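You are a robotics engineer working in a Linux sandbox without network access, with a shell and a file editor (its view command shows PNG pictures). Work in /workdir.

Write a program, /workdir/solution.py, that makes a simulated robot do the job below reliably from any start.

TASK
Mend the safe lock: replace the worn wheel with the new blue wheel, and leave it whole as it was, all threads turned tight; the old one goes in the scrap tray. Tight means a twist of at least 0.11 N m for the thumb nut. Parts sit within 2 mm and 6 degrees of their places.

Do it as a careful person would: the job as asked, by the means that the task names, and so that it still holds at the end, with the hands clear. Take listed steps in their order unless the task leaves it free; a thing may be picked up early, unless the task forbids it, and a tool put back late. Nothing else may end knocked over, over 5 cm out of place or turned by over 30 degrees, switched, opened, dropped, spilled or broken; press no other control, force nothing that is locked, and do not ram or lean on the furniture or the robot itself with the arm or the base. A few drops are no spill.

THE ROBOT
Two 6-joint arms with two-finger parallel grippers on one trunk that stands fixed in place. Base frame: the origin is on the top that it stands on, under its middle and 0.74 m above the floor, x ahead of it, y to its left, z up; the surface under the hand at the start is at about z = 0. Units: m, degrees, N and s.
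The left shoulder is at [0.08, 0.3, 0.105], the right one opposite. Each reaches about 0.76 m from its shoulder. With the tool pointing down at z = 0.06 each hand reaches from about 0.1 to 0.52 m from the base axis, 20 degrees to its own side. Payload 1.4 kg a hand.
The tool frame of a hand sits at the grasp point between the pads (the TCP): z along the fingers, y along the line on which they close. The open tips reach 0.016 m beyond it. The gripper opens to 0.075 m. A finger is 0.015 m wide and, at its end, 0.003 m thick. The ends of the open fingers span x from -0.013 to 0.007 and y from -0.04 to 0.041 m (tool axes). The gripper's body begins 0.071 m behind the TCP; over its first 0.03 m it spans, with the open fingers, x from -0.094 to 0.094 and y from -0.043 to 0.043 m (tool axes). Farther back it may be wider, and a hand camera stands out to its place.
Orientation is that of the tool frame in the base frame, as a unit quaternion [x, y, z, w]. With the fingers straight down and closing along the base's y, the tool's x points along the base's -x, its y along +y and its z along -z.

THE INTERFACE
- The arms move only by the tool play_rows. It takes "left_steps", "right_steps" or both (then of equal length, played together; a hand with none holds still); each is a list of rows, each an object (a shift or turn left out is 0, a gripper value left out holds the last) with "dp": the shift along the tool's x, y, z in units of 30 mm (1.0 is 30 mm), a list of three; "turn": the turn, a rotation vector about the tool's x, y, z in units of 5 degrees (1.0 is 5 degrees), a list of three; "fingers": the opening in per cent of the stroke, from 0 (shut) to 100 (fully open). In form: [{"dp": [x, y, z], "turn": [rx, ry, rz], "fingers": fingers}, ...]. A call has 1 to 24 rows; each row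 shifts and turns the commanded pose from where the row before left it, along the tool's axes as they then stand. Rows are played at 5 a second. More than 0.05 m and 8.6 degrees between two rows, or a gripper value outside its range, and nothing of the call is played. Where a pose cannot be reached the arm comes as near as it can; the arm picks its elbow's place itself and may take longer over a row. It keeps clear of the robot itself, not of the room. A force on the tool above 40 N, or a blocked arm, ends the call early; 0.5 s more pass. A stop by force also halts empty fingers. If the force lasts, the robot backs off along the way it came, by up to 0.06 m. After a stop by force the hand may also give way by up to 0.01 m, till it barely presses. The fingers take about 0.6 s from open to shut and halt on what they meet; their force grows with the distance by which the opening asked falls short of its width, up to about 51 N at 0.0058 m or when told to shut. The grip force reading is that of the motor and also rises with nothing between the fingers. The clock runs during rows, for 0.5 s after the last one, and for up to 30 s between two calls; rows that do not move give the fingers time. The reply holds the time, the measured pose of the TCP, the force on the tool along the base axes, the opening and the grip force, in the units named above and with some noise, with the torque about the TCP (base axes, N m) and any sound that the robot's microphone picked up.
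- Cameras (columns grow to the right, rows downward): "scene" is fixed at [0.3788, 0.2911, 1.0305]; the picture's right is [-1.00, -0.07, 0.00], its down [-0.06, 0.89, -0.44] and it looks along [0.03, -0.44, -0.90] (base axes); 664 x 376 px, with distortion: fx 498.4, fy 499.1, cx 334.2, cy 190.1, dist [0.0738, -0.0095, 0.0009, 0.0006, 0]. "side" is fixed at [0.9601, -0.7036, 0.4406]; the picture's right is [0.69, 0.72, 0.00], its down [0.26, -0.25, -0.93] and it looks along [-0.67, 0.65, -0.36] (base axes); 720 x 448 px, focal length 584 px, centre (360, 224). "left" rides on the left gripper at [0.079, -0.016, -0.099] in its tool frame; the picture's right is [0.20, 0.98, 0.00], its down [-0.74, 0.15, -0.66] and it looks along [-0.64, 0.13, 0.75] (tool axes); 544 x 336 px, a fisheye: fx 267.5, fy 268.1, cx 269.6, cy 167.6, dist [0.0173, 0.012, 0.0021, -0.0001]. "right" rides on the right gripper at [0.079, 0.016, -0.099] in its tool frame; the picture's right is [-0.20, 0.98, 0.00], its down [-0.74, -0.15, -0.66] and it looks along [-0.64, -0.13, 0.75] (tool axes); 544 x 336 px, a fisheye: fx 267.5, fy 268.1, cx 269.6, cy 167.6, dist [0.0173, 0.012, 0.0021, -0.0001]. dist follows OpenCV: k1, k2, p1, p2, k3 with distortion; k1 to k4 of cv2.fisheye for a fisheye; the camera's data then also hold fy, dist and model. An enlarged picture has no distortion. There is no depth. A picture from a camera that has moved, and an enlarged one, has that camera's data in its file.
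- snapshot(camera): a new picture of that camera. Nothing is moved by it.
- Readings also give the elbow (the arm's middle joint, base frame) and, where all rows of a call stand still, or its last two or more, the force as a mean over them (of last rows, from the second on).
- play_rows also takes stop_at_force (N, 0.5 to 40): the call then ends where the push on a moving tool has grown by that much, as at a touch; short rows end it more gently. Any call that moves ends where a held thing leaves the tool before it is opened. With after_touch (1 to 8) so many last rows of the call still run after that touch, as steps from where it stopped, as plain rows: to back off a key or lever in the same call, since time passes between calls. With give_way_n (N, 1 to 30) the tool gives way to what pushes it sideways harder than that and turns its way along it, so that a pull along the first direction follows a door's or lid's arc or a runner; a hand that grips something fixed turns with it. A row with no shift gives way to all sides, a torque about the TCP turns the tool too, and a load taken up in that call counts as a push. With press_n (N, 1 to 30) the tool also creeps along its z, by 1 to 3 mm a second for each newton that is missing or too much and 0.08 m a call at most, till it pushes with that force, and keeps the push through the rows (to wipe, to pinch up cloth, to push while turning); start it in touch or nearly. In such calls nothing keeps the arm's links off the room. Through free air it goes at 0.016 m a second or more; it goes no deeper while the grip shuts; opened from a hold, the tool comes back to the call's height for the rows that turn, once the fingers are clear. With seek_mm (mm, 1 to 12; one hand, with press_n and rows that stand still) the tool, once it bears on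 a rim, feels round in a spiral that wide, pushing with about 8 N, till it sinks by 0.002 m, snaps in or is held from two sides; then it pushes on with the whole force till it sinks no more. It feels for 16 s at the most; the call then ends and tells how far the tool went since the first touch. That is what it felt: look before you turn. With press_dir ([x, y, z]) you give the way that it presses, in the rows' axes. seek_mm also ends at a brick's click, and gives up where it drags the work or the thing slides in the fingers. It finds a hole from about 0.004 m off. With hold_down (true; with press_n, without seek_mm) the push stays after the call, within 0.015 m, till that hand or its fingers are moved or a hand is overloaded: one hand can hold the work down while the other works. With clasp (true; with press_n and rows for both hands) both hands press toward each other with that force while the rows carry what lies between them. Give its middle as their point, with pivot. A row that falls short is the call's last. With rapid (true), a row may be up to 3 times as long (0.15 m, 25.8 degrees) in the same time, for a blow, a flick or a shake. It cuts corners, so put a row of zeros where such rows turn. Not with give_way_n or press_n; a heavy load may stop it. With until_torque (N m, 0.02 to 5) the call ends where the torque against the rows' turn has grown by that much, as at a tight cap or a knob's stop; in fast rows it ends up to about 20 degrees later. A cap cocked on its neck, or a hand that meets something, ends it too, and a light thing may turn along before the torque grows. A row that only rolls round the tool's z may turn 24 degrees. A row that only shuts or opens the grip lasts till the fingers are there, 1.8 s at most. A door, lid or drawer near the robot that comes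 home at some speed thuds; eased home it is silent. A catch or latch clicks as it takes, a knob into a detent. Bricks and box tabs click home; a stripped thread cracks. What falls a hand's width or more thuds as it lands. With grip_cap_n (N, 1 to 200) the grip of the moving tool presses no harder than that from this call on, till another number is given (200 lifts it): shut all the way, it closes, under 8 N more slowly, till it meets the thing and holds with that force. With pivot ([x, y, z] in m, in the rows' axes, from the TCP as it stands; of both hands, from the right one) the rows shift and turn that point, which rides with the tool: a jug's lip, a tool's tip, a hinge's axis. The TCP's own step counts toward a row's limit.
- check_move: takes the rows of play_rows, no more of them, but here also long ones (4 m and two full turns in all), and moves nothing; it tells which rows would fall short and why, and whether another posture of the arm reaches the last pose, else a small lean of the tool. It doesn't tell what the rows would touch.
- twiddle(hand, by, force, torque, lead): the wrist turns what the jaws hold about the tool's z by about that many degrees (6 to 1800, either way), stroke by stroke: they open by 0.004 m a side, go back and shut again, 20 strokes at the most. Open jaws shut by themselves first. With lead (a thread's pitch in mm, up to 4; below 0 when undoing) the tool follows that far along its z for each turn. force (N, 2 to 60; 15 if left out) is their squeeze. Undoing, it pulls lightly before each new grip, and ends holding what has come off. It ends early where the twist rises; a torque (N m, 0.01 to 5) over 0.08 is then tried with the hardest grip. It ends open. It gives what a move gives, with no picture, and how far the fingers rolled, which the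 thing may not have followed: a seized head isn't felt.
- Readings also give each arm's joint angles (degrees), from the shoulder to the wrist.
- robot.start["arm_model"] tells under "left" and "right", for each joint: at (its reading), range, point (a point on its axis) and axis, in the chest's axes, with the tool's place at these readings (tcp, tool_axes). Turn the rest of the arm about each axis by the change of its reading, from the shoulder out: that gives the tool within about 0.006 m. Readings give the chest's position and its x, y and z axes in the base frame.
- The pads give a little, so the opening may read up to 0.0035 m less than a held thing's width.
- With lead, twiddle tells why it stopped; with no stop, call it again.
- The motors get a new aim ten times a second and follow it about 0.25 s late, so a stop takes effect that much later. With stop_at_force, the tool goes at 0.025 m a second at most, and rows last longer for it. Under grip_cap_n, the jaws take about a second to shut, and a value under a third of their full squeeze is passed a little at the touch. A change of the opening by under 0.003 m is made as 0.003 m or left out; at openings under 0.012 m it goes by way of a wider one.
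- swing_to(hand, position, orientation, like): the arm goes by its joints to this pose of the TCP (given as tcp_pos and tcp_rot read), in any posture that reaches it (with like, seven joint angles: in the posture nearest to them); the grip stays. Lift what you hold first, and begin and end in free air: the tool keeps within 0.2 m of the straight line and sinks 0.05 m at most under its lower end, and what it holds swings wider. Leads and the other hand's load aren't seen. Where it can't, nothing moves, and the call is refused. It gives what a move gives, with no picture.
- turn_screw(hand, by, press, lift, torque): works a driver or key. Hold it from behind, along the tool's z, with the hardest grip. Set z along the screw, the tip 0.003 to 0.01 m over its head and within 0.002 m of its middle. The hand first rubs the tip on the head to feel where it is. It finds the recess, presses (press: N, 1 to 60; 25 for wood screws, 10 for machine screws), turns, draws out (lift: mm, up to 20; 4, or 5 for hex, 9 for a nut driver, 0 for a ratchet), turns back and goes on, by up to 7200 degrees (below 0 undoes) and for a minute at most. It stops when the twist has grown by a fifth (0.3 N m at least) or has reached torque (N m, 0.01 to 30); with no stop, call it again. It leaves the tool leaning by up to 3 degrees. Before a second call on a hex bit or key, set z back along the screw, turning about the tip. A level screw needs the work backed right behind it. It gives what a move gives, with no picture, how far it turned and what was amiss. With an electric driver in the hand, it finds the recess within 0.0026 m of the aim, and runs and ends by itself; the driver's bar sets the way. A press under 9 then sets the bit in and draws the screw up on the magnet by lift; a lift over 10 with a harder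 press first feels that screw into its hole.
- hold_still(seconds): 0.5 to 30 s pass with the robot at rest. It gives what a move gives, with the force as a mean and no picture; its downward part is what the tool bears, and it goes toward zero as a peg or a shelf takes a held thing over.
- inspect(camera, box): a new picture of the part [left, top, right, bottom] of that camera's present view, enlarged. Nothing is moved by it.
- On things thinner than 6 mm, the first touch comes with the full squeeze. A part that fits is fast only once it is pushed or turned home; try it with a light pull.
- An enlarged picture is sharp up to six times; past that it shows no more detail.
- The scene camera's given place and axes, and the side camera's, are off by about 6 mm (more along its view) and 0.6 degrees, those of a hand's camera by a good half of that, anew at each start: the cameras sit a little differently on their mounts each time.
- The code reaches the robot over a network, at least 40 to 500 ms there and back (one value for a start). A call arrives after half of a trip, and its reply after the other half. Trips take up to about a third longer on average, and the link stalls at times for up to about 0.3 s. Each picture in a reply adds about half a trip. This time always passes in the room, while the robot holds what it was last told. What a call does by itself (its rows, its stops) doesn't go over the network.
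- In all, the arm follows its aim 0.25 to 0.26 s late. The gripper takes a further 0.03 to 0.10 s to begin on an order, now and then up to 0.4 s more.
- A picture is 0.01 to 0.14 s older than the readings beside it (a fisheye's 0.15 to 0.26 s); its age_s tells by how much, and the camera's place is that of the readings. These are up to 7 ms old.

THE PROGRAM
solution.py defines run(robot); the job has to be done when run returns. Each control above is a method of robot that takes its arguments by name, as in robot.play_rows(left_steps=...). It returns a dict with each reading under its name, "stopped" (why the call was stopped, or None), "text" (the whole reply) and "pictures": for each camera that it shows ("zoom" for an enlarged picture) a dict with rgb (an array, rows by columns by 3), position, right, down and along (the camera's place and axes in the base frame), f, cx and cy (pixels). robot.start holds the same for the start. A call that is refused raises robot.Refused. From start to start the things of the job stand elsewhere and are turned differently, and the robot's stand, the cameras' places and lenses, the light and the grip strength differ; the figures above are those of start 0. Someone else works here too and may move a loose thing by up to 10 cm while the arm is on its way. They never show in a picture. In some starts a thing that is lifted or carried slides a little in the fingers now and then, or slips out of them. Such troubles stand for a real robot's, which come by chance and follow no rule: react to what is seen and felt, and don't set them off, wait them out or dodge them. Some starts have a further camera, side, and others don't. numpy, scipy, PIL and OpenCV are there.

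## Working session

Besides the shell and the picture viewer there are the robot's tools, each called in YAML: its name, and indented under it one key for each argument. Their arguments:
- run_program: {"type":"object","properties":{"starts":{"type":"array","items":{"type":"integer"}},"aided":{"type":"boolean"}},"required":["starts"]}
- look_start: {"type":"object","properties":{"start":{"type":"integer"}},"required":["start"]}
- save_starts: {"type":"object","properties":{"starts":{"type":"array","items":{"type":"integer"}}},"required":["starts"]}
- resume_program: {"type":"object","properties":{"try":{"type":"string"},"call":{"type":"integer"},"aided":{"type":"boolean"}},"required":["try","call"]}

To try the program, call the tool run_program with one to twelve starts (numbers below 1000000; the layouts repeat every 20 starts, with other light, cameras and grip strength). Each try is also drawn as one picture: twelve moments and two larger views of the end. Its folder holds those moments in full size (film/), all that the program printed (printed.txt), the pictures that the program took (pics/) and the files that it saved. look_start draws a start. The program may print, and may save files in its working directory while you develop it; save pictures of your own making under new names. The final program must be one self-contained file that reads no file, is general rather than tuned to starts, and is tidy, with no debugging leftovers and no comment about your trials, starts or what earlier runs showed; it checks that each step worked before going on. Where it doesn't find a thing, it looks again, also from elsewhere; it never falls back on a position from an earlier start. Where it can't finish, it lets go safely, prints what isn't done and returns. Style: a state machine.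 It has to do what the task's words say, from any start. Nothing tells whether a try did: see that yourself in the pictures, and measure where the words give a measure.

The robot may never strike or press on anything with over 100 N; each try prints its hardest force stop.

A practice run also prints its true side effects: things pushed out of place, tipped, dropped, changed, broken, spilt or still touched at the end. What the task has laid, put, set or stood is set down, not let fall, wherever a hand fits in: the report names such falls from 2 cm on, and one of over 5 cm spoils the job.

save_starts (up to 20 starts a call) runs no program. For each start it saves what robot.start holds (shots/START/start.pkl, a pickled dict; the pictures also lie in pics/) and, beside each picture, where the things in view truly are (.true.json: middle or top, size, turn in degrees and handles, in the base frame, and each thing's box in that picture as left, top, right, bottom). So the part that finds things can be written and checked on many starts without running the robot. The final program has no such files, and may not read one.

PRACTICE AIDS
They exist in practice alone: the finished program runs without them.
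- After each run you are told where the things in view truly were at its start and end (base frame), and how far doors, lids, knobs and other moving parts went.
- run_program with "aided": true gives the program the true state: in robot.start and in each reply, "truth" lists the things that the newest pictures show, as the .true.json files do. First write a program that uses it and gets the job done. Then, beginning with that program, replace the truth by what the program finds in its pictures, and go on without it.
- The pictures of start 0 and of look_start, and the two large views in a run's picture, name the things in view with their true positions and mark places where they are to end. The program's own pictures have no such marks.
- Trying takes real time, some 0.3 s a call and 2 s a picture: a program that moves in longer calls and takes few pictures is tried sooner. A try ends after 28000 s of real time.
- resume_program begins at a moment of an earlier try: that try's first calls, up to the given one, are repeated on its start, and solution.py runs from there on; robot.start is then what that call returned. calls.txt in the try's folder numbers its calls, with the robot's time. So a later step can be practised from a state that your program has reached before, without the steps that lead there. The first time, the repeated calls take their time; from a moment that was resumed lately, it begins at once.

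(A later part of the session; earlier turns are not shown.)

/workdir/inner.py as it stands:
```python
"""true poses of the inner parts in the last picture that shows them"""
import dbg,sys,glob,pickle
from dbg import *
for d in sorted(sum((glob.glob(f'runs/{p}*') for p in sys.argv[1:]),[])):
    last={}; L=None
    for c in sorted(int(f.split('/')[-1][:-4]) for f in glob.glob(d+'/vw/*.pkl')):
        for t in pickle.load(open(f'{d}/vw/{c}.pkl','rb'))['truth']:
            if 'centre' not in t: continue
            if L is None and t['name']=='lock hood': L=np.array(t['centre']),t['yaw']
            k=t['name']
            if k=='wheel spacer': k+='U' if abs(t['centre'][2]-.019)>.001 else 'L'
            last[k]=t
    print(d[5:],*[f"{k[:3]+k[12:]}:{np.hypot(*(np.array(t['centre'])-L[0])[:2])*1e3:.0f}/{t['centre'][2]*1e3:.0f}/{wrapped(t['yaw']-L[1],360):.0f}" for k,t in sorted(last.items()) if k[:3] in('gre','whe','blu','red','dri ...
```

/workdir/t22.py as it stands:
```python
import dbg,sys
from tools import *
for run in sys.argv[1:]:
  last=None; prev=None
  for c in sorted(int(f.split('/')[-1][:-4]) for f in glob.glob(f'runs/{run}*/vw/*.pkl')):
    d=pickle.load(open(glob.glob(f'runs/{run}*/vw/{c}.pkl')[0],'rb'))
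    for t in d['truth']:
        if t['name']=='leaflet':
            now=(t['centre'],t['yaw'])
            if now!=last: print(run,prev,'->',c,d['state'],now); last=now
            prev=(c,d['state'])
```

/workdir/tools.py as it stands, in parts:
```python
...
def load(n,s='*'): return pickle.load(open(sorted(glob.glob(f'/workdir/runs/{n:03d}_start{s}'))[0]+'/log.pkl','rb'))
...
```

```bash
cd /workdir; python3 st.py 048 | cut -c1-200; python3 inner.py 048 | cut -c1-120; python3 t22.py 048_start236 | tail -3; grep -v '^$' runs/048_start206/log.txt | sed 's/ <.*> #/ #/; s/  */ /g; s/\[ /[/g; s/ \]/]/g' | awk '/blue wheel: fitted/{p=1} p' | cut -c1-130 | head -64
```

```text
048_start203 high  0 0 0 0 1 0 0 1 1 0 1 2-1 | pecks 1 1 1 2 2 1 1 | tight 0.13 0.14 0.17 0.18 | low 0
048_start205 high  0-1 1 1 0 2 0 0 0 1 1 0 4 7 8 2 0 | pecks 2 1 1 1 1 1 2 | tight 0.22 0.26 0.24 0.22 | low held:0.68/70 1
048_start206 high -1 1 1 0 0 0 1 1 0 0 4 0 2 | pecks 1 14 1 1 1 2 1 1 | tight 0.22 0.20 0.23 0.21 | low held:0.62/45 1
048_start208 high  0 1 1 0 2 0 0 2 2 1 2 1 0 | pecks 2 1 2 1 2 1 1 | tight 0.19 0.21 0.14 0.15 | low held:0.56/39 held:0.61/63 2
048_start214 high  1 1 1 0 2 2 1 0 1 2 0 1 | pecks 1 1 1 1 1 1 1 | tight 0.25 0.20 0.23 0.23 | low held:0.59/61 1
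048_start215 high  1 1 1 0 0 1 1 1-1 1 0 2 | pecks 1 1 1 1 1 1 2 | tight 0.16 0.20 0.20 0.18 | low 0
048_start220 high  1-1 1 2 0 0 0 0 2 1 0 1 2 | pecks 1 1 1 1 1 1 3 | tight 0.13 0.19 0.19 0.14 | low 0
048_start236 high  0 1 0 5 1 1 6 1 0 0 1 0 1 | pecks 1 1 1 1 1 1 1 | tight 0.20 0.24 0.18 0.18 | low space:0.70 held:0.66/67 2
048_start203 blu:0/25/0 dri:0/44/0 gre:0/14/0 loc:1/30/0 red:0/37/80 wheL:0/19/0 wheU:0/31/-1
048_start205 blu:0/25/0 dri:0/44/1 gre:0/14/0 loc:0/30/1 red:0/37/0 wheL:0/19/0 wheU:0/31/0
048_start206 blu:0/25/0 dri:0/44/0 gre:0/14/0 loc:0/30/0 red:0/37/-1 wheL:0/19/0 wheU:0/31/-1
048_start208 blu:0/25/0 dri:0/44/1 gre:0/14/0 loc:1/30/0 red:0/36/0 wheL:0/19/0 wheU:0/31/0
048_start214 blu:0/25/0 dri:0/44/1 gre:0/14/0 loc:0/30/0 red:0/37/0 wheL:0/19/0 wheU:0/31/1
048_start215 blu:0/25/-1 dri:0/44/0 gre:0/14/0 loc:0/30/0 red:0/37/0 wheL:0/19/0 wheU:0/31/-1
048_start220 blu:0/25/0 dri:0/44/-1 gre:0/14/0 loc:0/30/0 red:0/37/0 wheL:0/19/0 wheU:1/31/0
048_start236 blu:0/25/0 dri:0/44/0 gre:0/14/0 loc:1/30/0 red:0/37/80 wheL:0/19/0 wheU:0/31/-1
048_start236 None -> 1 find_lock ([0.593, 0.109, 0.133], -143.0)
048_start236 (365, 'pick') -> 375 pick ([0.594, 0.108, 0.133], -143.0)
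blue wheel: fitted
[approach spacer] t=707 call=469 cpu=31
 see spacer Arm True 0.93/91 [273.4 -128.3 -0.5] y0.6 t0 d [0.8 -0.2 -0.5] #473
[pick spacer] t=713 call=473 cpu=31
 see spacer Arm True 1.00/98 [275.7 -128.2 0.2] y0.6 t0 d [2.3 0.1 0.7] #479
 grip 24.9 tips [276.2 -128.4 1.6] h 121 tilt 0 F [-1.5, -1.0, 0.6]
 held 0.84/58 [-2.6 -0. -0.9 0. 0.7 0.] #486
[insert spacer] t=734 call=486 cpu=32
 lock 0.83/401 [-2.7 1.1 -1.4 0.6 0.6 0.] held-seat [-3.2 -1.4 24.9 0.2 0.9 -0.2] #492
 held 0.77/53x11 [0. -0. 0.1 -0.1 0.3 0.] #493
 lower drift [0. 0. 0.] [4.7 7.] short -0.4 at [306.4 5.1 47.6] F [0.5, 2.0, 8.8]
 lock 0.84/370 [-0.1 -0.2 0.7 0.1 0. -0.] held-seat [0.1 -4.2 19.3 -0.2 0.2 0.] #507
 held 0.74/51x11 [0. -0. -0. -0. -0.1 0.] #509
 lower drift [1.5 -1.1 -0.] [3.7 7.] short -0.1 at [304.6 4.9 47.9] F [1.7, 2.2, 10.4]
 lock 0.85/374 [0.6 -0.5 0.8 0. 0. -0.] held-seat [-1.5 -5. 19.4 -0.6 0.4 -0.] #518
 held 0.77/53x11 [0. 0. -0. -0. 0. -0.] #520
 lower drift [1.5 -2.2 -0.1] [5.1 7.] short 0.0 at [304.7 5. 48.] F [0.5, 2.4, 9.0]
 lock 0.84/376 [0.2 -0.2 0.6 0. 0. -0.] held-seat [-1.9 -4.5 19.4 -0.7 0.4 0.] #529
 held 0.81/56x11 [-0. 0. 0. -0. -0.1 0.] #531
 UNSETTLED 538 q [54.1 30.8 77.3 69.9 86.8 -65.7] droop [-0. 1.3 -2. 1.8 0.2 0.8]
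 lag [-0.1 -0.1 -0.9 -0.1 0. 0.] miss [-3. -3.1 -4.1]
 lag [-0. 0.2 -1.3 0.3 0.3 0.1] miss [-3.2 -3.2 -4.6]
 lag [0.2 -0. -1.3 0. 0.1 0.2] miss [-2.6 -5.3 -5.4]
 lag [-0.1 0.5 -1.5 0.1 -0.1 -0.2] miss [-3.7 -5. -2.6]
 lag [-0. -0.4 -0.8 -0.2 -0.1 0.] miss [-2.3 -3.8 -5.7]
 lag [0. -0.1 -1. 0.1 0.2 -0.1] miss [-3. -3.2 -5.1]
 lower drift [1.6 -2.3 -0.] [0.9 7.] short -0.2 at [304. 6.7 47.8] F [0.3, 3.1, 8.9]
 lock 0.84/380 [0.2 -0.1 0.7 0. -0. -0.] held-seat [-2.5 -2.6 19.3 -0.5 0.5 0.1] #540
 held 0.83/57 [-0. -0. -0. -0. -0.1 0.] #542
 UNSETTLED 549 q [54.2 30.5 77.8 69.8 86.9 -65.4] droop [-0.1 1.9 -2. 2. -0. 0.9]
 lag [-0.2 -0.2 -0.8 -0.2 -0. 0.1] miss [-3.4 -3.1 -4.5]
 lag [-0.1 0.4 -2. 0.7 -0.2 -0.1] miss [-3.2 -5. -5.7]
 lag [0.2 0.4 -2. 0.3 0.1 0.2] miss [-3.7 -6.7 -5.7]
 lag [-0. 0.4 -2. 0.4 -0.1 -0.] miss [-3.9 -5.9 -5.7]
 lag [-0. 0.1 -1.5 -0. -0.2 -0.1] miss [-3.8 -5.9 -5.1]
 lag [0. 0.4 -2. 0.2 -0. 0.2] miss [-4.4 -6.7 -5.7]
 lower drift [1.7 -2.3 0.1] [0.2 7.] short -0.4 at [301.3 3. 47.6] F [0.2, 1.1, 11.6]
 lock 0.85/367 [0.4 -0.3 0.9 0. 0. -0.] held-seat [-5.1 -6.5 19.5 -1.1 0.7 0.] #551
 held 0.80/55x11 [0. 0. -0.1 0. -0.1 -0.] #553
 UNSETTLED 560 q [54. 30.7 77.6 69.9 87.1 -65.7] droop [0.1 1.6 -2. 1.8 -0.1 0.9]
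 lag [0.2 0.3 -1.8 0. 0.1 0.1] miss [-3.6 -7. -5.7]
 lag [0.2 -0.1 -1.2 -0.3 -0.2 0.1] miss [-2.7 -6.6 -5.6]
 lag [0.2 -0.2 -1.1 -0.1 0.1 -0.] miss [-2.6 -5. -5.6]
 lag [0. -0.2 -1.1 0. -0.3 -0.3] miss [-2.5 -4.8 -5.8]
 lag [-0. -0.3 -0.9 -0. -0. -0.1] miss [-2.8 -3.5 -5.7]
 lag [-0.1 -0.1 -1.2 -0. 0.1 0.2] miss [-3.8 -4.2 -5.7]
 lower drift [1.9 -2.1 0.] [0.3 7.] short -0.7 at [303.8 4.9 47.3] F [0.4, 3.5, 11.3]
 lock 0.85/378 [0. -0.1 0.8 -0. -0. -0.] held-seat [-2.6 -4.8 19.3 -0.8 0.6 0.2] #562
 held 1.00/69 [-0. -0. -0.1 0.2 -0.7 -0.] #564
 UNSETTLED 571 q [54.6 31.4 76.7 70.6 87.7 -65.1] droop [0.2 1.6 -2. 1.9 0. 1.]
 lag [-0.2 0. -1.4 0.5 0. -0.1] miss [-3.4 -2.9 -5.6]
 lag [-0.1 0.2 -1.7 0.2 -0. -0.] miss [-4.3 -4.9 -5.6]
 lag [-0.1 0.6 -2.3 0.6 -0. -0.1] miss [-5.1 -5.8 -5.6]
 lag [0. -0.3 -0.9 -0.7 0. -0.2] miss [-4.3 -6.1 -5.6]
 lag [0.1 -0.5 -0.7 -0.1 -0.1 0.2] miss [-1.1 -3.7 -5.8]
 lag [0.4 0. -1.4 0.6 0.4 0.5] miss [-0.6 -4. -5.9]
 lower drift [2. -2.1 -0.] [0.1 7.] short -0.5 at [304.7 7.2 47.5] F [0.5, 2.2, 9.6]
 lock 0.84/376 [0.8 -0.5 0.8 0. -0. -0.1] held-seat [-1.2 -2.6 19.2 -0.4 0.5 0.1] #573
 held 0.99/68 [-0.1 -0. 0. 0.1 -0.3 0.] #575
 UNSETTLED 582 q [54.5 31. 77.2 70.6 87.9 -65.2] droop [0.1 1.7 -2. 1.9 -0. 1.]
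 lag [-0.2 0.1 -1.5 0.2 -0.2 -0.2] miss [-3.9 -4.4 -5.5]
 lag [-0.1 -0. -1.4 0. -0.1 0.] miss [-3.9 -4.6 -5.5]
 lag [0.1 -0.2 -1.2 -0.2 0.1 -0.1] miss [-3.4 -5.2 -5.7]
 lag [0. 0.1 -1.6 0.4 -0.1 0.] miss [-3. -4.9 -5.7]
```

```bash
cd /workdir; for s in 203 236; do grep -v '^$' runs/048_start$s/log.txt | sed 's/  */ /g; s/\[ /[/g; s/ \]/]/g' | grep 'see red' | cut -c1-150; done; cat inner.py; python3 - <<'E'
import dbg,pickle,glob
for r in('203',):
    fs=sorted(glob.glob(f'runs/048_start{r}/vw/*.pkl'),key=lambda f:int(f.split('/')[-1][:-4]))
    for f in fs:
        if f.endswith('/362.pkl'): print([t for t in pickle.load(open(f,'rb'))['truth'] if 'red' in t['name']])
E
```

```text
 see red wheel Arm True 0.91/136 n0.0 [302.1 84.7 32.8] y-89.8 t0 d [-0. -0.1 -0.1] <red wh [300. 80. 37.] y-90.0 t0> #346
 see red wheel Arm True 0.94/164 n-18.0 [225.3 -6.4 2.1] y-108.0 t0 d [-0.1 0.2 0.4] <red wh [223. -10. 4.] y-28.0 t180> #362
 see red wheel Arm True 0.95/130 n0.0 [226.4 -6. 1.4] y-108.0 t0 d [1.1 0.4 -0.7] <red wh [223. -10. 4.] y-28.0 t180> #369
 see red wheel Arm True 1.00/86 n-0.0 [225.5 -6.4 1.5] y-108.0 t0 d [-0.9 -0.4 0.1] <red wh [223. -10. 4.] y-28.0 t180> #374
 see red wheel Arm True 0.98/170 n0.0 [247.9 -79.4 3.8] y-89.8 t0 d [0. 0.2 0.] <red wh [246. -83. 4.] y-10.0 t180> #394
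 see red wheel Arm True 0.97/168 n0.0 [247.5 -80.9 3.8] y-89.8 t0 d [-0.4 -1.5 0.] <red wh [246. -83. 4.] y-10.0 t180> #515
 see red wheel Arm True 0.98/170 n0.5 [247.9 -80.3 3.3] y-89.3 t0 d [0.4 0.6 -0.5] <red wh [246. -83. 4.] y-10.0 t180> #518
 see red wheel Arm True 0.77/115 n0.5 [301.9 84.9 33.] y-89.6 t0 d [-0.2 0.1 0.1] <red wh [300. 80. 37.] y-10.0 t180> #546
 see red wheel Arm True 0.98/147 n0.0 [404.6 197.4 32.3] y-134.5 t0 d [0.2 0.2 -0.6] <red wh [410. 198. 37.] y-135.0 t0> #338
 see red wheel Arm False 0.28/45 [477.6 172.4 -0.6] <red wh [480. 173. 8.] y-36.0 t169> #350
 see red wheel Arm False 0.26/42 [477.7 172.5 -0.8] <red wh [480. 173. 8.] y-36.0 t169> #351
 see red wheel Arm False 0.26/42 [478.5 172.8 -1.9] <red wh [480. 173. 8.] y-36.0 t169> #352
 see red wheel Arm True 0.99/168x4 n19.0 [474.4 171.5 4.] y-115.8 t11 d [-0.4 -0.6 0.9] <red wh [480. 173. 8.] y-36.0 t169> #353
 see red wheel Arm True 0.99/167x4 n0.0 [473.4 171.6 4.1] y-115.6 t11 d [-1. 0.1 0.] <red wh [480. 173. 8.] y-36.0 t169> #360
 see red wheel Arm True 0.96/109x4 n-1.5 [473.9 172.2 4.] y-117.1 t11 d [0.5 0.6 -0.] <red wh [480. 173. 8.] y-36.0 t169> #365
 see red wheel Arm True 0.79/138 n0.5 [307.7 95.2 0.9] y-134.3 t0 d [-1.6 0.2 -0.6] <red wh [313. 99. 4.] y-55.0 t180> #387
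 see red wheel Arm True 0.97/168 n0.0 [309.2 96.3 0.4] y-134.3 t0 d [1.5 1.1 -0.6] <red wh [313. 99. 4.] y-55.0 t180> #514
 see red wheel Arm True 0.98/170 n0.0 [309.8 96.8 0.2] y-134.3 t0 d [0.5 0.5 -0.2] <red wh [313. 99. 4.] y-55.0 t180> #517
 see red wheel Arm True 0.79/118 n0.0 [404.7 197.4 32.4] y-134.6 t0 d [0.2 0.2 -0.5] <red wh [410. 198. 37.] y-55.0 t180> #542
"""true poses of the inner parts in the last picture that shows them"""
import dbg,sys,glob,pickle
from dbg import *
for d in sorted(sum((glob.glob(f'runs/{p}*') for p in sys.argv[1:]),[])):
    last={}; L=None
    for c in sorted(int(f.split('/')[-1][:-4]) for f in glob.glob(d+'/vw/*.pkl')):
        for t in pickle.load(open(f'{d}/vw/{c}.pkl','rb'))['truth']:
            if 'centre' not in t: continue
            if L is None and t['name']=='lock hood': L=np.array(t['centre']),t['yaw']
            k=t['name']
            if k=='wheel spacer': k+='U' if abs(t['centre'][2]-.019)>.001 else 'L'
            last[k]=t
    print(d[5:],*[f"{k[:3]+k[12:]}:{np.hypot(*(np.array(t['centre'])-L[0])[:2])*1e3:.0f}/{t['centre'][2]*1e3:.0f}/{wrapped(t['yaw']-L[1],360):.0f}" for k,t in sorted(last.items()) if k[:3] in('gre','whe','blu','red','dri','loc')])
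[{'name': 'red wheel', 'centre': [0.223, -0.01, 0.004], 'size': [0.046, 0.046, 0.007], 'yaw': -28.0, 'tilt': 180, 'foot_top_z': [0.0, 0.007]}]
```

```bash
cd /workdir; grep -n -E 'UNSETTLED|drag|  ! ' runs/048_start206/log.txt | sed 's/  */ /g; s/\[ /[/g' | cut -c1-170 | head -24; grep -c UNSETTLED runs/04[48]*/log.txt | tr '\n' ' '; grep -v '^$' runs/048_start206/log.txt | sed 's/ <.*> #/ #/; s/  */ /g; s/\[ /[/g; s/ \]/]/g' | awk '/does not go on/{p=1} p' | cut -c1-130 | head -22
```

```text
18: drag [2. 8. 6. 6. 5. 4.] droop [-1. -1. -4. 2. -1. -1.] offs [0.4 0. 0.1 1.5 3.4 -0.4] [-8.5 12.8 0.6]
46: UNSETTLED 310 q [22. 38.5 71.2 68.7 86.7 22.2] droop [0.3 -0.4 -0.7 0.8 -0.1 0.9]
130: UNSETTLED 538 q [54.1 30.8 77.3 69.9 86.8 -65.7] droop [-0. 1.3 -2. 1.8 0.2 0.8]
140: UNSETTLED 549 q [54.2 30.5 77.8 69.8 86.9 -65.4] droop [-0.1 1.9 -2. 2. -0. 0.9]
150: UNSETTLED 560 q [54. 30.7 77.6 69.9 87.1 -65.7] droop [0.1 1.6 -2. 1.8 -0.1 0.9]
160: UNSETTLED 571 q [54.6 31.4 76.7 70.6 87.7 -65.1] droop [0.2 1.6 -2. 1.9 0. 1. ]
170: UNSETTLED 582 q [54.5 31. 77.2 70.6 87.9 -65.2] droop [0.1 1.7 -2. 1.9 -0. 1. ]
180: UNSETTLED 593 q [54.5 31.8 76. 71.1 88.1 -65.3] droop [0.1 1.4 -2. 2. 0.1 0.8]
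193: UNSETTLED 615 q [54.5 31.5 76.6 71.1 88.2 -65.3] droop [0.3 1.2 -2. 1.9 0.1 1.2]
216: UNSETTLED 660 q [45.1 6.4 121. 51.4 88.7 -74.6] droop [0.4 0.3 -1.3 1.2 -0.1 0.8]
runs/044_start101/log.txt:1 runs/044_start102/log.txt:0 runs/044_start103/log.txt:1 runs/044_start104/log.txt:0 runs/044_start105/log.txt:0 runs/044_start107/log.txt:0 runs/044_start109/log.txt:2 runs/044_start115/log.txt:1 runs/044_start116/log.txt:2 runs/044_start120/log.txt:0 runs/044_start126/log.txt:1 runs/044_start60/log.txt:0 runs/048_start203/log.txt:1 runs/048_start205/log.txt:0 runs/048_start206/log.txt:9 runs/048_start208/log.txt:0 runs/048_start214/log.txt:1 runs/048_start215/log.txt:0 runs/048_start220/log.txt:0 runs/048_start236/log.txt:1 TROUBLE: the spacer does not go on (call 652)
[recover spacer] t=971 call=652 cpu=37
[lay_aside spacer] t=974 call=654 cpu=37
 held 0.77/53x11 [0.2 0. -0.2 0.1 0.3 0.] #659
 UNSETTLED 660 q [45.1 6.4 121. 51.4 88.7 -74.6] droop [0.4 0.3 -1.3 1.2 -0.1 0.8]
 lag [-0.4 -1.1 1.7 -1.4 -0.1 -1.2] miss [0.4 2.8 2.2]
 lower [12.2 6.] short 0.3 at [269.4 -126.5 0.3] F [-0.4, 0.2, 5.0]
 see spacer Arm True 1.00/98 [270.8 -127.9 0.3] y-0.3 t0 d [1.2 -1.1 -3.9] #665
TROUBLE: the spacer has to be taken anew (call 665)
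[recover spacer] t=986 call=665 cpu=38
[approach spacer] t=990 call=668 cpu=38
 see spacer Arm True 0.93/91 [269.5 -128.2 -1.5] y-0.3 t0 d [-1.4 -0.3 -1.8] #672
[pick spacer] t=997 call=672 cpu=38
 see spacer Arm True 0.99/97 [268.9 -126.6 -1.7] y-0.3 t0 d [-0.6 1.6 -0.2] #676
 grip 24.9 tips [269.3 -126.1 -0.3] h 0 tilt 0 F [-1.3, 0.1, -0.4]
 held 0.62/45x11 [-4.7 -1. 4.5 -0.1 5.1 -0.] #685
[insert spacer] t=1016 call=685 cpu=38
 lock 0.86/364 [2.2 -1.3 1.2 -0.6 -0.5 -0.1] held-seat [3.5 -1.6 29.8 -0.2 -0.5 -0.3] #690
 held 0.76/54x11 [5.2 0.9 -5.2 -0. -4.4 -0.] #691
 lower drift [0. 0. 0.] [6.4 7.] short -6.1 at [308.8 6.9 41.9] F [0.2, 0.9, 0.0]
 lower [13. 4.] short -0.1 at [308.1 7. 28.8] F [1.4, 1.5, 5.4]
[check_seat spacer] t=1044 call=704 cpu=39
```

```bash
cd /workdir; wc -l src/*.py; cat solution.py; cat build.sh
```

```text
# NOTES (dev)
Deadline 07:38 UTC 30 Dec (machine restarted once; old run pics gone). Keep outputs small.
   99 src/a_geometry.py
  326 src/b_vision.py
  118 src/c_models.py
  313 src/d_arm.py
  236 src/e_bench.py
  298 src/f_hands.py
  395 src/g_job.py
 1785 total
import sys; sys.path.insert(0,'/workdir'); import dbg
def run(robot): dbg.main(robot)
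#!/bin/bash
cd /workdir; cat src/*.py > ${1:-lib.py}
```

```bash
cd /workdir; cat src/d_arm.py
```

```text
# ---------------------------------------------------------------- the arm

FULL_OPENING = 75 * MM
TURNING_JOINTS = [0, 1, 3, 4, 5, 6]
ELBOW, LEAST_BEND = 2, 28 * DEG
RUN_UP = np.array([0.45, -0.8, -1.0, 1.2, 1.0, 1.0]) * DEG
# Corners of the hand in mm: its body up to the wrist's motor, whichever way that is rolled; the camera on its stalk.
BODY_CORNERS = np.r_[list(itertools.product((-100, -42, 15), (-46, 46), (-71,))),
                     turn(UP * np.arange(16)[:, None] * 22.5 * DEG) @ (100, 0, 0) + (-44, 0, -150)]
CAMERA_CORNERS = np.r_[list(itertools.product((68, 108), (-34, 34), (-89, -128))), [(0, 0, -120)]]
HAND_BODY = Shape(Wedge(BODY_CORNERS), Wedge(CAMERA_CORNERS))


@functools.lru_cache
def finger_bodies(opening, sweep=0.0):
    """The room that the fingers take up, also while they open further by sweep."""
    sections = (16.2, -5.5, 2.6), (-11, -40, 7.5), (-52, -95, 25)
    return Shape(*(Wedge([(x, side * (opening / 2 / MM + y), z) for z, back, thick in pair
                          for x in (7, back) for y in (0, thick + sweep / 2 / MM)])
                   for side in (-1, 1) for pair in (sections[:2], sections[1:])))


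def hand_bodies(opening, sweep=0.0):
    return finger_bodies(opening, sweep).joined((HAND_BODY, np.eye(4)))


def finger_outlines(opening):
    lines = (((4.5, 0, 16.24), (-3.5, 0, 16.24), (0, 1, 0), 12), ((-6.7, 0, 14.3), (-21.9, 0.11, -2.84), (0, 1, 0), 24),
             ((6.37, 3.26, 13), (6.37, 6.66, -7), (0, -1, 0), 30), ((6.4, 1.2, 16), (6.4, 2, 16), (0, 0, -1), 4))
    out = np.array([0, opening / 2 / MM, 0])
    return Shape(*(Line((out + start) * mirror, (out + end) * mirror, np.multiply(inward, mirror), count, opposite(LIT))
                   for mirror in ((1, 1, 1), (1, -1, 1)) for start, end, inward, count in lines))


def row_between(start, goal):
    step = inverse(start) @ goal
    return {"dp": (step[:3, 3] / 0.03).tolist(), "turn": (turn_vector(step) / (5 * DEG)).tolist()}


def box_round(points, camera, lens):
    """The part of a camera's present view that holds these points."""
    local = carry(inverse(camera), points)
    radius = length(local[:, :2])[:, None] + 1e-9
    if lens.get("model") == "fisheye":
        angle = np.arctan2(radius, local[:, 2:])
        spread = angle * (1 + lens["dist"][0] * angle ** 2 + lens["dist"][1] * angle ** 4)
    else:
        spread = radius / np.maximum(local[:, 2:], 0.01)
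        spread *= 1 + lens.get("dist", [0])[0] * np.minimum(spread, 1) ** 2
    pixels = local[:, :2] / radius * spread * lens["f"] + (lens["cx"], lens["cy"])
    size = np.array(lens["rgb"].shape[1::-1])
    low, high = np.clip(pixels.min(0), 0, size), np.clip(pixels.max(0), 0, size)
    half = np.maximum(high - low, size / 4) / 2
    middle = np.clip((low + high) / 2, half, size - half)
    return [int(edge) for edge in np.r_[middle - half, middle + half]]


class SceneCamera:
    def __init__(self, robot):
        self.robot, self.lens = robot, robot.start["pictures"]["scene"]

    def look(self, points):
        """An enlarged picture of these points, and the camera's pose."""
        box = box_round(points, camera_pose(self.lens), self.lens)
        picture = self.robot.inspect(camera="scene", box=box)["pictures"]["zoom"]
        return picture, camera_pose(picture)


class Arm:
    """One arm with its hand camera. Poses are true ones: what the pictures have taught is applied to the readings."""

    def __init__(self, robot, side):
        self.robot, self.side, self.reply = robot, side, robot.start
        model, chest = robot.start["arm_model"][side], np.array(robot.start["chest position"])
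        self.rest = np.array(model["at"])[TURNING_JOINTS] * DEG
        self.limits = np.array(model["range"])[TURNING_JOINTS] * DEG + np.array([1, -1]) * DEG
        self.limits[ELBOW, 0] = LEAST_BEND
        self.pivots = np.array(model["point"])[TURNING_JOINTS] + chest
        self.axes = unit(np.array(model["axis"])[TURNING_JOINTS])
        self.tool = frame(model["tcp"] + chest, Rotation.from_matrix(np.array(model["tool_axes"]).T).as_matrix())
        self.lens = robot.start["pictures"][side]
        self.read_mount = self.mount = inverse(self.reading()) @ camera_pose(self.lens)
        self.offsets, self.residue = np.zeros(9), np.zeros(6)
        self.doubt = np.diag(np.r_[np.array([0.8, 0.8, 0.8, 2.5, 2.5, 2]) * DEG, np.array([15, 15, 4]) * MM] ** 2)
        self.drag, self.droop = np.array([0.25, 0.45, 0.4, 0.55, 0.6, 0.45]) * DEG, np.zeros(6)
        self.lose_aim()

    # -- readings and kinematics

    def reading(self):
        return frame(self.reply[self.side + "_tcp_pos"], Rotation.from_quat(self.reply[self.side + "_tcp_rot"]).as_matrix())

    def angles(self):
        return np.array(self.reply[self.side + "_joint angles"])[TURNING_JOINTS] * DEG

    def opening(self):
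        return self.reply[self.side + "_gripper_width"]

    def twist(self):
        return self.reply[self.side + "_moment"][2]

    def chain(self, angles):
        """The tool's pose as it would be read at these joint angles, and how each joint moves it."""
        pose, pivots, axes = np.eye(4), [], []
        for pivot, axis, swing in zip(self.pivots, self.axes, turn(self.axes * (angles - self.rest)[:, None])):
            pivots.append(carry(pose, pivot))
            axes.append(pose[:3, :3] @ axis)
            pose = pose @ frame(pivot - swing @ pivot, swing)
        pose = pose @ self.tool
        return pose, np.c_[np.cross(axes, pose[:3, 3] - np.array(pivots)), axes].T

    def error_basis(self, angles):
        return np.c_[self.chain(angles)[1], np.eye(6)[:, :3]]

    def corrected(self, reading, angles):
        return nudged(reading, self.error_basis(angles) @ self.offsets + self.residue)

    def pose(self):
        return self.corrected(self.reading(), self.angles())

    def learn(self, believed, true):
        """Take in that the tool, believed to be at one pose, was seen to be at another."""
        basis = self.error_basis(self.angles())
        surprise = difference(true, believed) + self.residue
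        noise = np.diag(np.repeat([1.0 * MM, 0.25 * DEG], 3) ** 2)
        gain = self.doubt @ basis.T @ np.linalg.inv(basis @ self.doubt @ basis.T + noise)
        self.offsets = self.offsets + gain @ surprise
        self.doubt = self.doubt - gain @ basis @ self.doubt
        self.residue = surprise - basis @ gain @ surprise
        self.goal = self.corrected(self.chain(self.posture)[0], self.posture)

    def reach(self, points):
        return length(points[..., :2] - self.pivots[0, :2])

    def bearing(self, point):
        away = point[:2] - self.pivots[0, :2]
        return np.arctan2(away[1], away[0])

    def roll(self, pose):
        return wrapped(heading(pose) - self.bearing(pose[:3, 3]))

    def solve(self, goal, seed=None):
        """Joint angles that bring the tool to the goal; out of reach, the tool leans before it falls short."""
        if seed is None:
            seed = np.array([self.bearing(goal[:3, 3]), 25 * DEG, 80 * DEG, 75 * DEG, 90 * DEG, self.roll(goal)])
            seed[[0, 5]] *= np.sign(self.axes[[0, 5], 2])
        angles, weights = np.clip(seed, *self.limits.T), np.repeat([1, 0.02], 3)
        for _ in range(60):
            pose, slopes = self.chain(angles)
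            miss = difference(goal, nudged(pose, np.c_[slopes, np.eye(6)[:, :3]] @ self.offsets + self.residue))
            free = np.ones(6, bool)
            for _ in range(2):
                weighted = slopes * weights[:, None] * free
                step = np.linalg.solve(weighted.T @ weighted + 1e-6 * np.eye(6), weighted.T @ (miss * weights))
                free &= abs(np.clip(angles + step, *self.limits.T) - angles) > 1e-9
            angles = np.clip(angles + step * min(1, 0.25 / (abs(step).max() + 1e-9)), *self.limits.T)
            if abs(step).max() < 1e-4:
                break
        return angles, miss

    def margin(self, goal):
        """The least room, as an angle, that any joint has left at the goal; below 0 if it is out of reach."""
        angles, miss = self.solve(goal)
        short = length(miss[:3]) / 0.05 + length(miss[3:])
        return -short if short > 0.1 * DEG else abs(angles[:, None] - self.limits).min()

    def fouls_robot(self, goal):
        """Whether the robot's own body is in the way of the goal, or nearly so."""
        nearer = shifted(goal, -unit(goal[:3, 3] * (1, 1, 0)) * 6 * MM)
        aims = [self.aim] + [self.chain(self.solve(pose)[0])[0] for pose in (shifted(goal, UP * 0.06), nearer)]
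        answer = self.robot.check_move(**{self.side + "_steps": list(map(row_between, aims, aims[1:]))})
        return "body" in answer["text"]

    # -- motion

    def play(self, aims, opening=None, **options):
        """Command the tool through these poses, one a row."""
        for first in range(0, len(aims), 24):
            rows = []
            for aim in aims[first:first + 24]:
                rows.append(row_between(self.aim, aim))
                if opening is not None:
                    rows[-1]["fingers"] = float(np.clip(opening / FULL_OPENING * 100, 0, 100))
                self.aim = aim
            self.reply = self.robot.play_rows(**{self.side + "_steps": rows}, **options)
            self.check_aim()

    def check_aim(self):
        """A call that was stopped, or that ran out of reach, has left the command elsewhere than meant."""
        stopped, miss = self.reply["stopped"], length(difference(self.aim, self.reading())[:3])
        if stopped or miss > 30 * MM or any("out of reach" in name for name in self.reply):
            self.lose_aim()
            if stopped or miss > 10 * MM:
                raise Trouble(f"the arm ended {miss / MM:.0f} mm from its aim: {stopped or 'it could not follow'}")

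    def lose_aim(self):
        """After a call that left the command somewhere unknown, go on from where the tool is."""
        self.aim, self.goal, self.aim_known = self.reading(), self.pose(), False
        self.posture, self.running = self.angles(), np.zeros(6)

    def regain_aim(self):
        """In free air, set the command outright to where the tool is."""
        self.lose_aim()
        try:
            self.reply = self.robot.swing_to(hand=self.side, position=self.aim[:3, 3].tolist(),
                                             orientation=Rotation.from_matrix(self.aim[:3, :3]).as_quat().tolist(),
                                             like=self.reply[self.side + "_joint angles"])
            self.aim_known = True
        except self.robot.Refused:
            pass

    def route(self, start, goal, stride, swing):
        """Poses along an arc round the shoulder; the tool turns the way round that the wrist can go."""
        sweep = wrapped(self.bearing(goal[:3, 3]) - self.bearing(start[:3, 3]))
        spin = self.roll(goal) - self.roll(start) + sweep
        lean = turn_vector(turn(-UP * spin) @ goal[:3, :3] @ start[:3, :3].T)
        first, last = start[:3, 3] - self.pivots[0], turn(-UP * sweep) @ (goal[:3, 3] - self.pivots[0])
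        count = int(max(length(goal[:3, 3] - start[:3, 3]) / stride, np.hypot(spin, length(lean)) / swing)) + 1
        return [frame(self.pivots[0] + turn(UP * sweep * share) @ (first + (last - first) * share),
                      turn(UP * spin * share) @ turn(lean * share) @ start[:3, :3])
                for share in np.arange(1, count + 1) / count]

    def follow(self, postures, **options):
        """Run through joint postures, leading each joint by what its friction holds it back."""
        aims = [self.aim]
        for angles in postures:
            self.running = np.clip(self.running + (angles - self.posture) / (0.15 * DEG), -1, 1)
            self.posture = angles
            led = self.chain(np.clip(angles + self.running * self.drag + self.droop, *self.limits.T))[0]
            last, step = aims[-1], difference(led, aims[-1])
            size = max(length(step[:3]) / (48 * MM), length(step[3:]) / (8.5 * DEG))
            count = int(size / (3 if options.get("rapid") else 1)) + 1
            aims += [nudged(last, step * (k + 1) / count) for k in range(count)]
        self.play(aims[1:], **options)

    def move(self, *goals, stride=25 * MM, swing=6.5 * DEG, **options):
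        """Go through the goals, by this much of a shift and a turn in a row."""
        postures = [self.posture]
        for goal in goals:
            for pose in self.route(self.goal, goal, stride, swing):
                postures.append(self.solve(pose, postures[-1])[0])
            self.goal = goal
        self.follow(postures[1:], **options)

    def shift(self, vector, stride=4 * MM, **options):
        self.move(shifted(self.goal, vector), stride=stride, **options)

    def relax(self):
        """Take the push off whatever the tool touches."""
        self.goal = self.pose()
        self.posture, self.running = self.solve(self.goal, self.posture)[0], np.zeros(6)
        self.follow([self.posture])

    def grip(self, opening, **options):
        self.play([self.aim], opening, **options)

    def joint_miss(self):
        """How far each joint is short of the posture that it was sent to."""
        wanted, slopes = self.chain(self.posture)
        return np.linalg.lstsq(slopes, difference(wanted, self.reading()), rcond=1e-2)[0]

    def ease_to(self, goal, run_up=RUN_UP):
        """Come down on the goal with every joint running one way, so that its friction acts alike each time."""
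        if not self.aim_known:
            self.regain_aim()
        angles, self.goal = self.solve(goal, self.posture)[0], goal
        self.follow([angles + run_up * share for share in (1, 1, 0.66, 0.33, 0, 0)])

    def find_friction(self):
        """Approach the present pose from two sides to learn how far the joints trail and droop."""
        goal, misses = self.goal, []
        for way in (-1, 1) * 2:
            self.ease_to(goal, 1.6 * way * RUN_UP)
            misses.append(self.joint_miss())
        trail = (misses[0] + misses[2] - misses[1] - misses[3]) / 4 * np.sign(RUN_UP)
        self.drag = np.clip(self.drag + trail, 0.1 * DEG, 1.5 * DEG)
        self.droop = np.clip(self.droop + np.mean(misses, 0), -2 * DEG, 2 * DEG)

    def settle(self, goal, across=0.8 * MM, along=1.0 * MM, tries=6):
        """Ease to the goal, in free air, till the readings show the tool there; tells whether it came near."""
        for attempt in range(tries):
            self.ease_to(goal)
            lag = self.joint_miss()
            if abs(lag).max() > 2.5 * DEG:
                self.lose_aim()
            else:
                self.droop = np.clip(self.droop + 0.4 * lag, -2 * DEG, 2 * DEG)
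            miss = difference(self.pose(), goal) / (1 + 0.15 * attempt)
            if length(miss[:2]) < across and abs(miss[2]) < along:
                break
        return length(miss[:3]) < 3 * MM

    # -- sight

    def look(self, points):
        """An enlarged picture of these points from the hand camera, and that camera's pose."""
        box = box_round(points, self.pose() @ self.mount, self.lens)
        picture = self.robot.inspect(camera=self.side, box=box)["pictures"]["zoom"]
        return picture, self.corrected(camera_pose(picture) @ inverse(self.read_mount), self.angles()) @ self.mount

    def find_mount(self):
        """How the camera sits on the hand, going by the open fingertips, and what share of their outline was seen."""
        self.reply = self.robot.hold_still(seconds=0.5)
        corners = [(x, y * 52 * MM, z) for x, z in ((10 * MM, 25 * MM), (-15 * MM, -5 * MM)) for y in (-1, 1)]
        box = box_round(np.array(corners), self.mount, self.lens)
        picture = self.robot.inspect(camera=self.side, box=box)["pictures"]["zoom"]
        self.read_mount = inverse(self.reading()) @ camera_pose(picture)
        view, tips = View(picture, self.read_mount), finger_outlines(self.opening())
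        guess = scan(tips, np.eye(4), view, 14 * MM, 0.8 * MM)[0]
        match = fit(tips, guess, view, (4, 4, 4, 0.15, 0.15, 0.15), 2.5 * MM)
        return inverse(match.pose) @ self.read_mount, match.share
```

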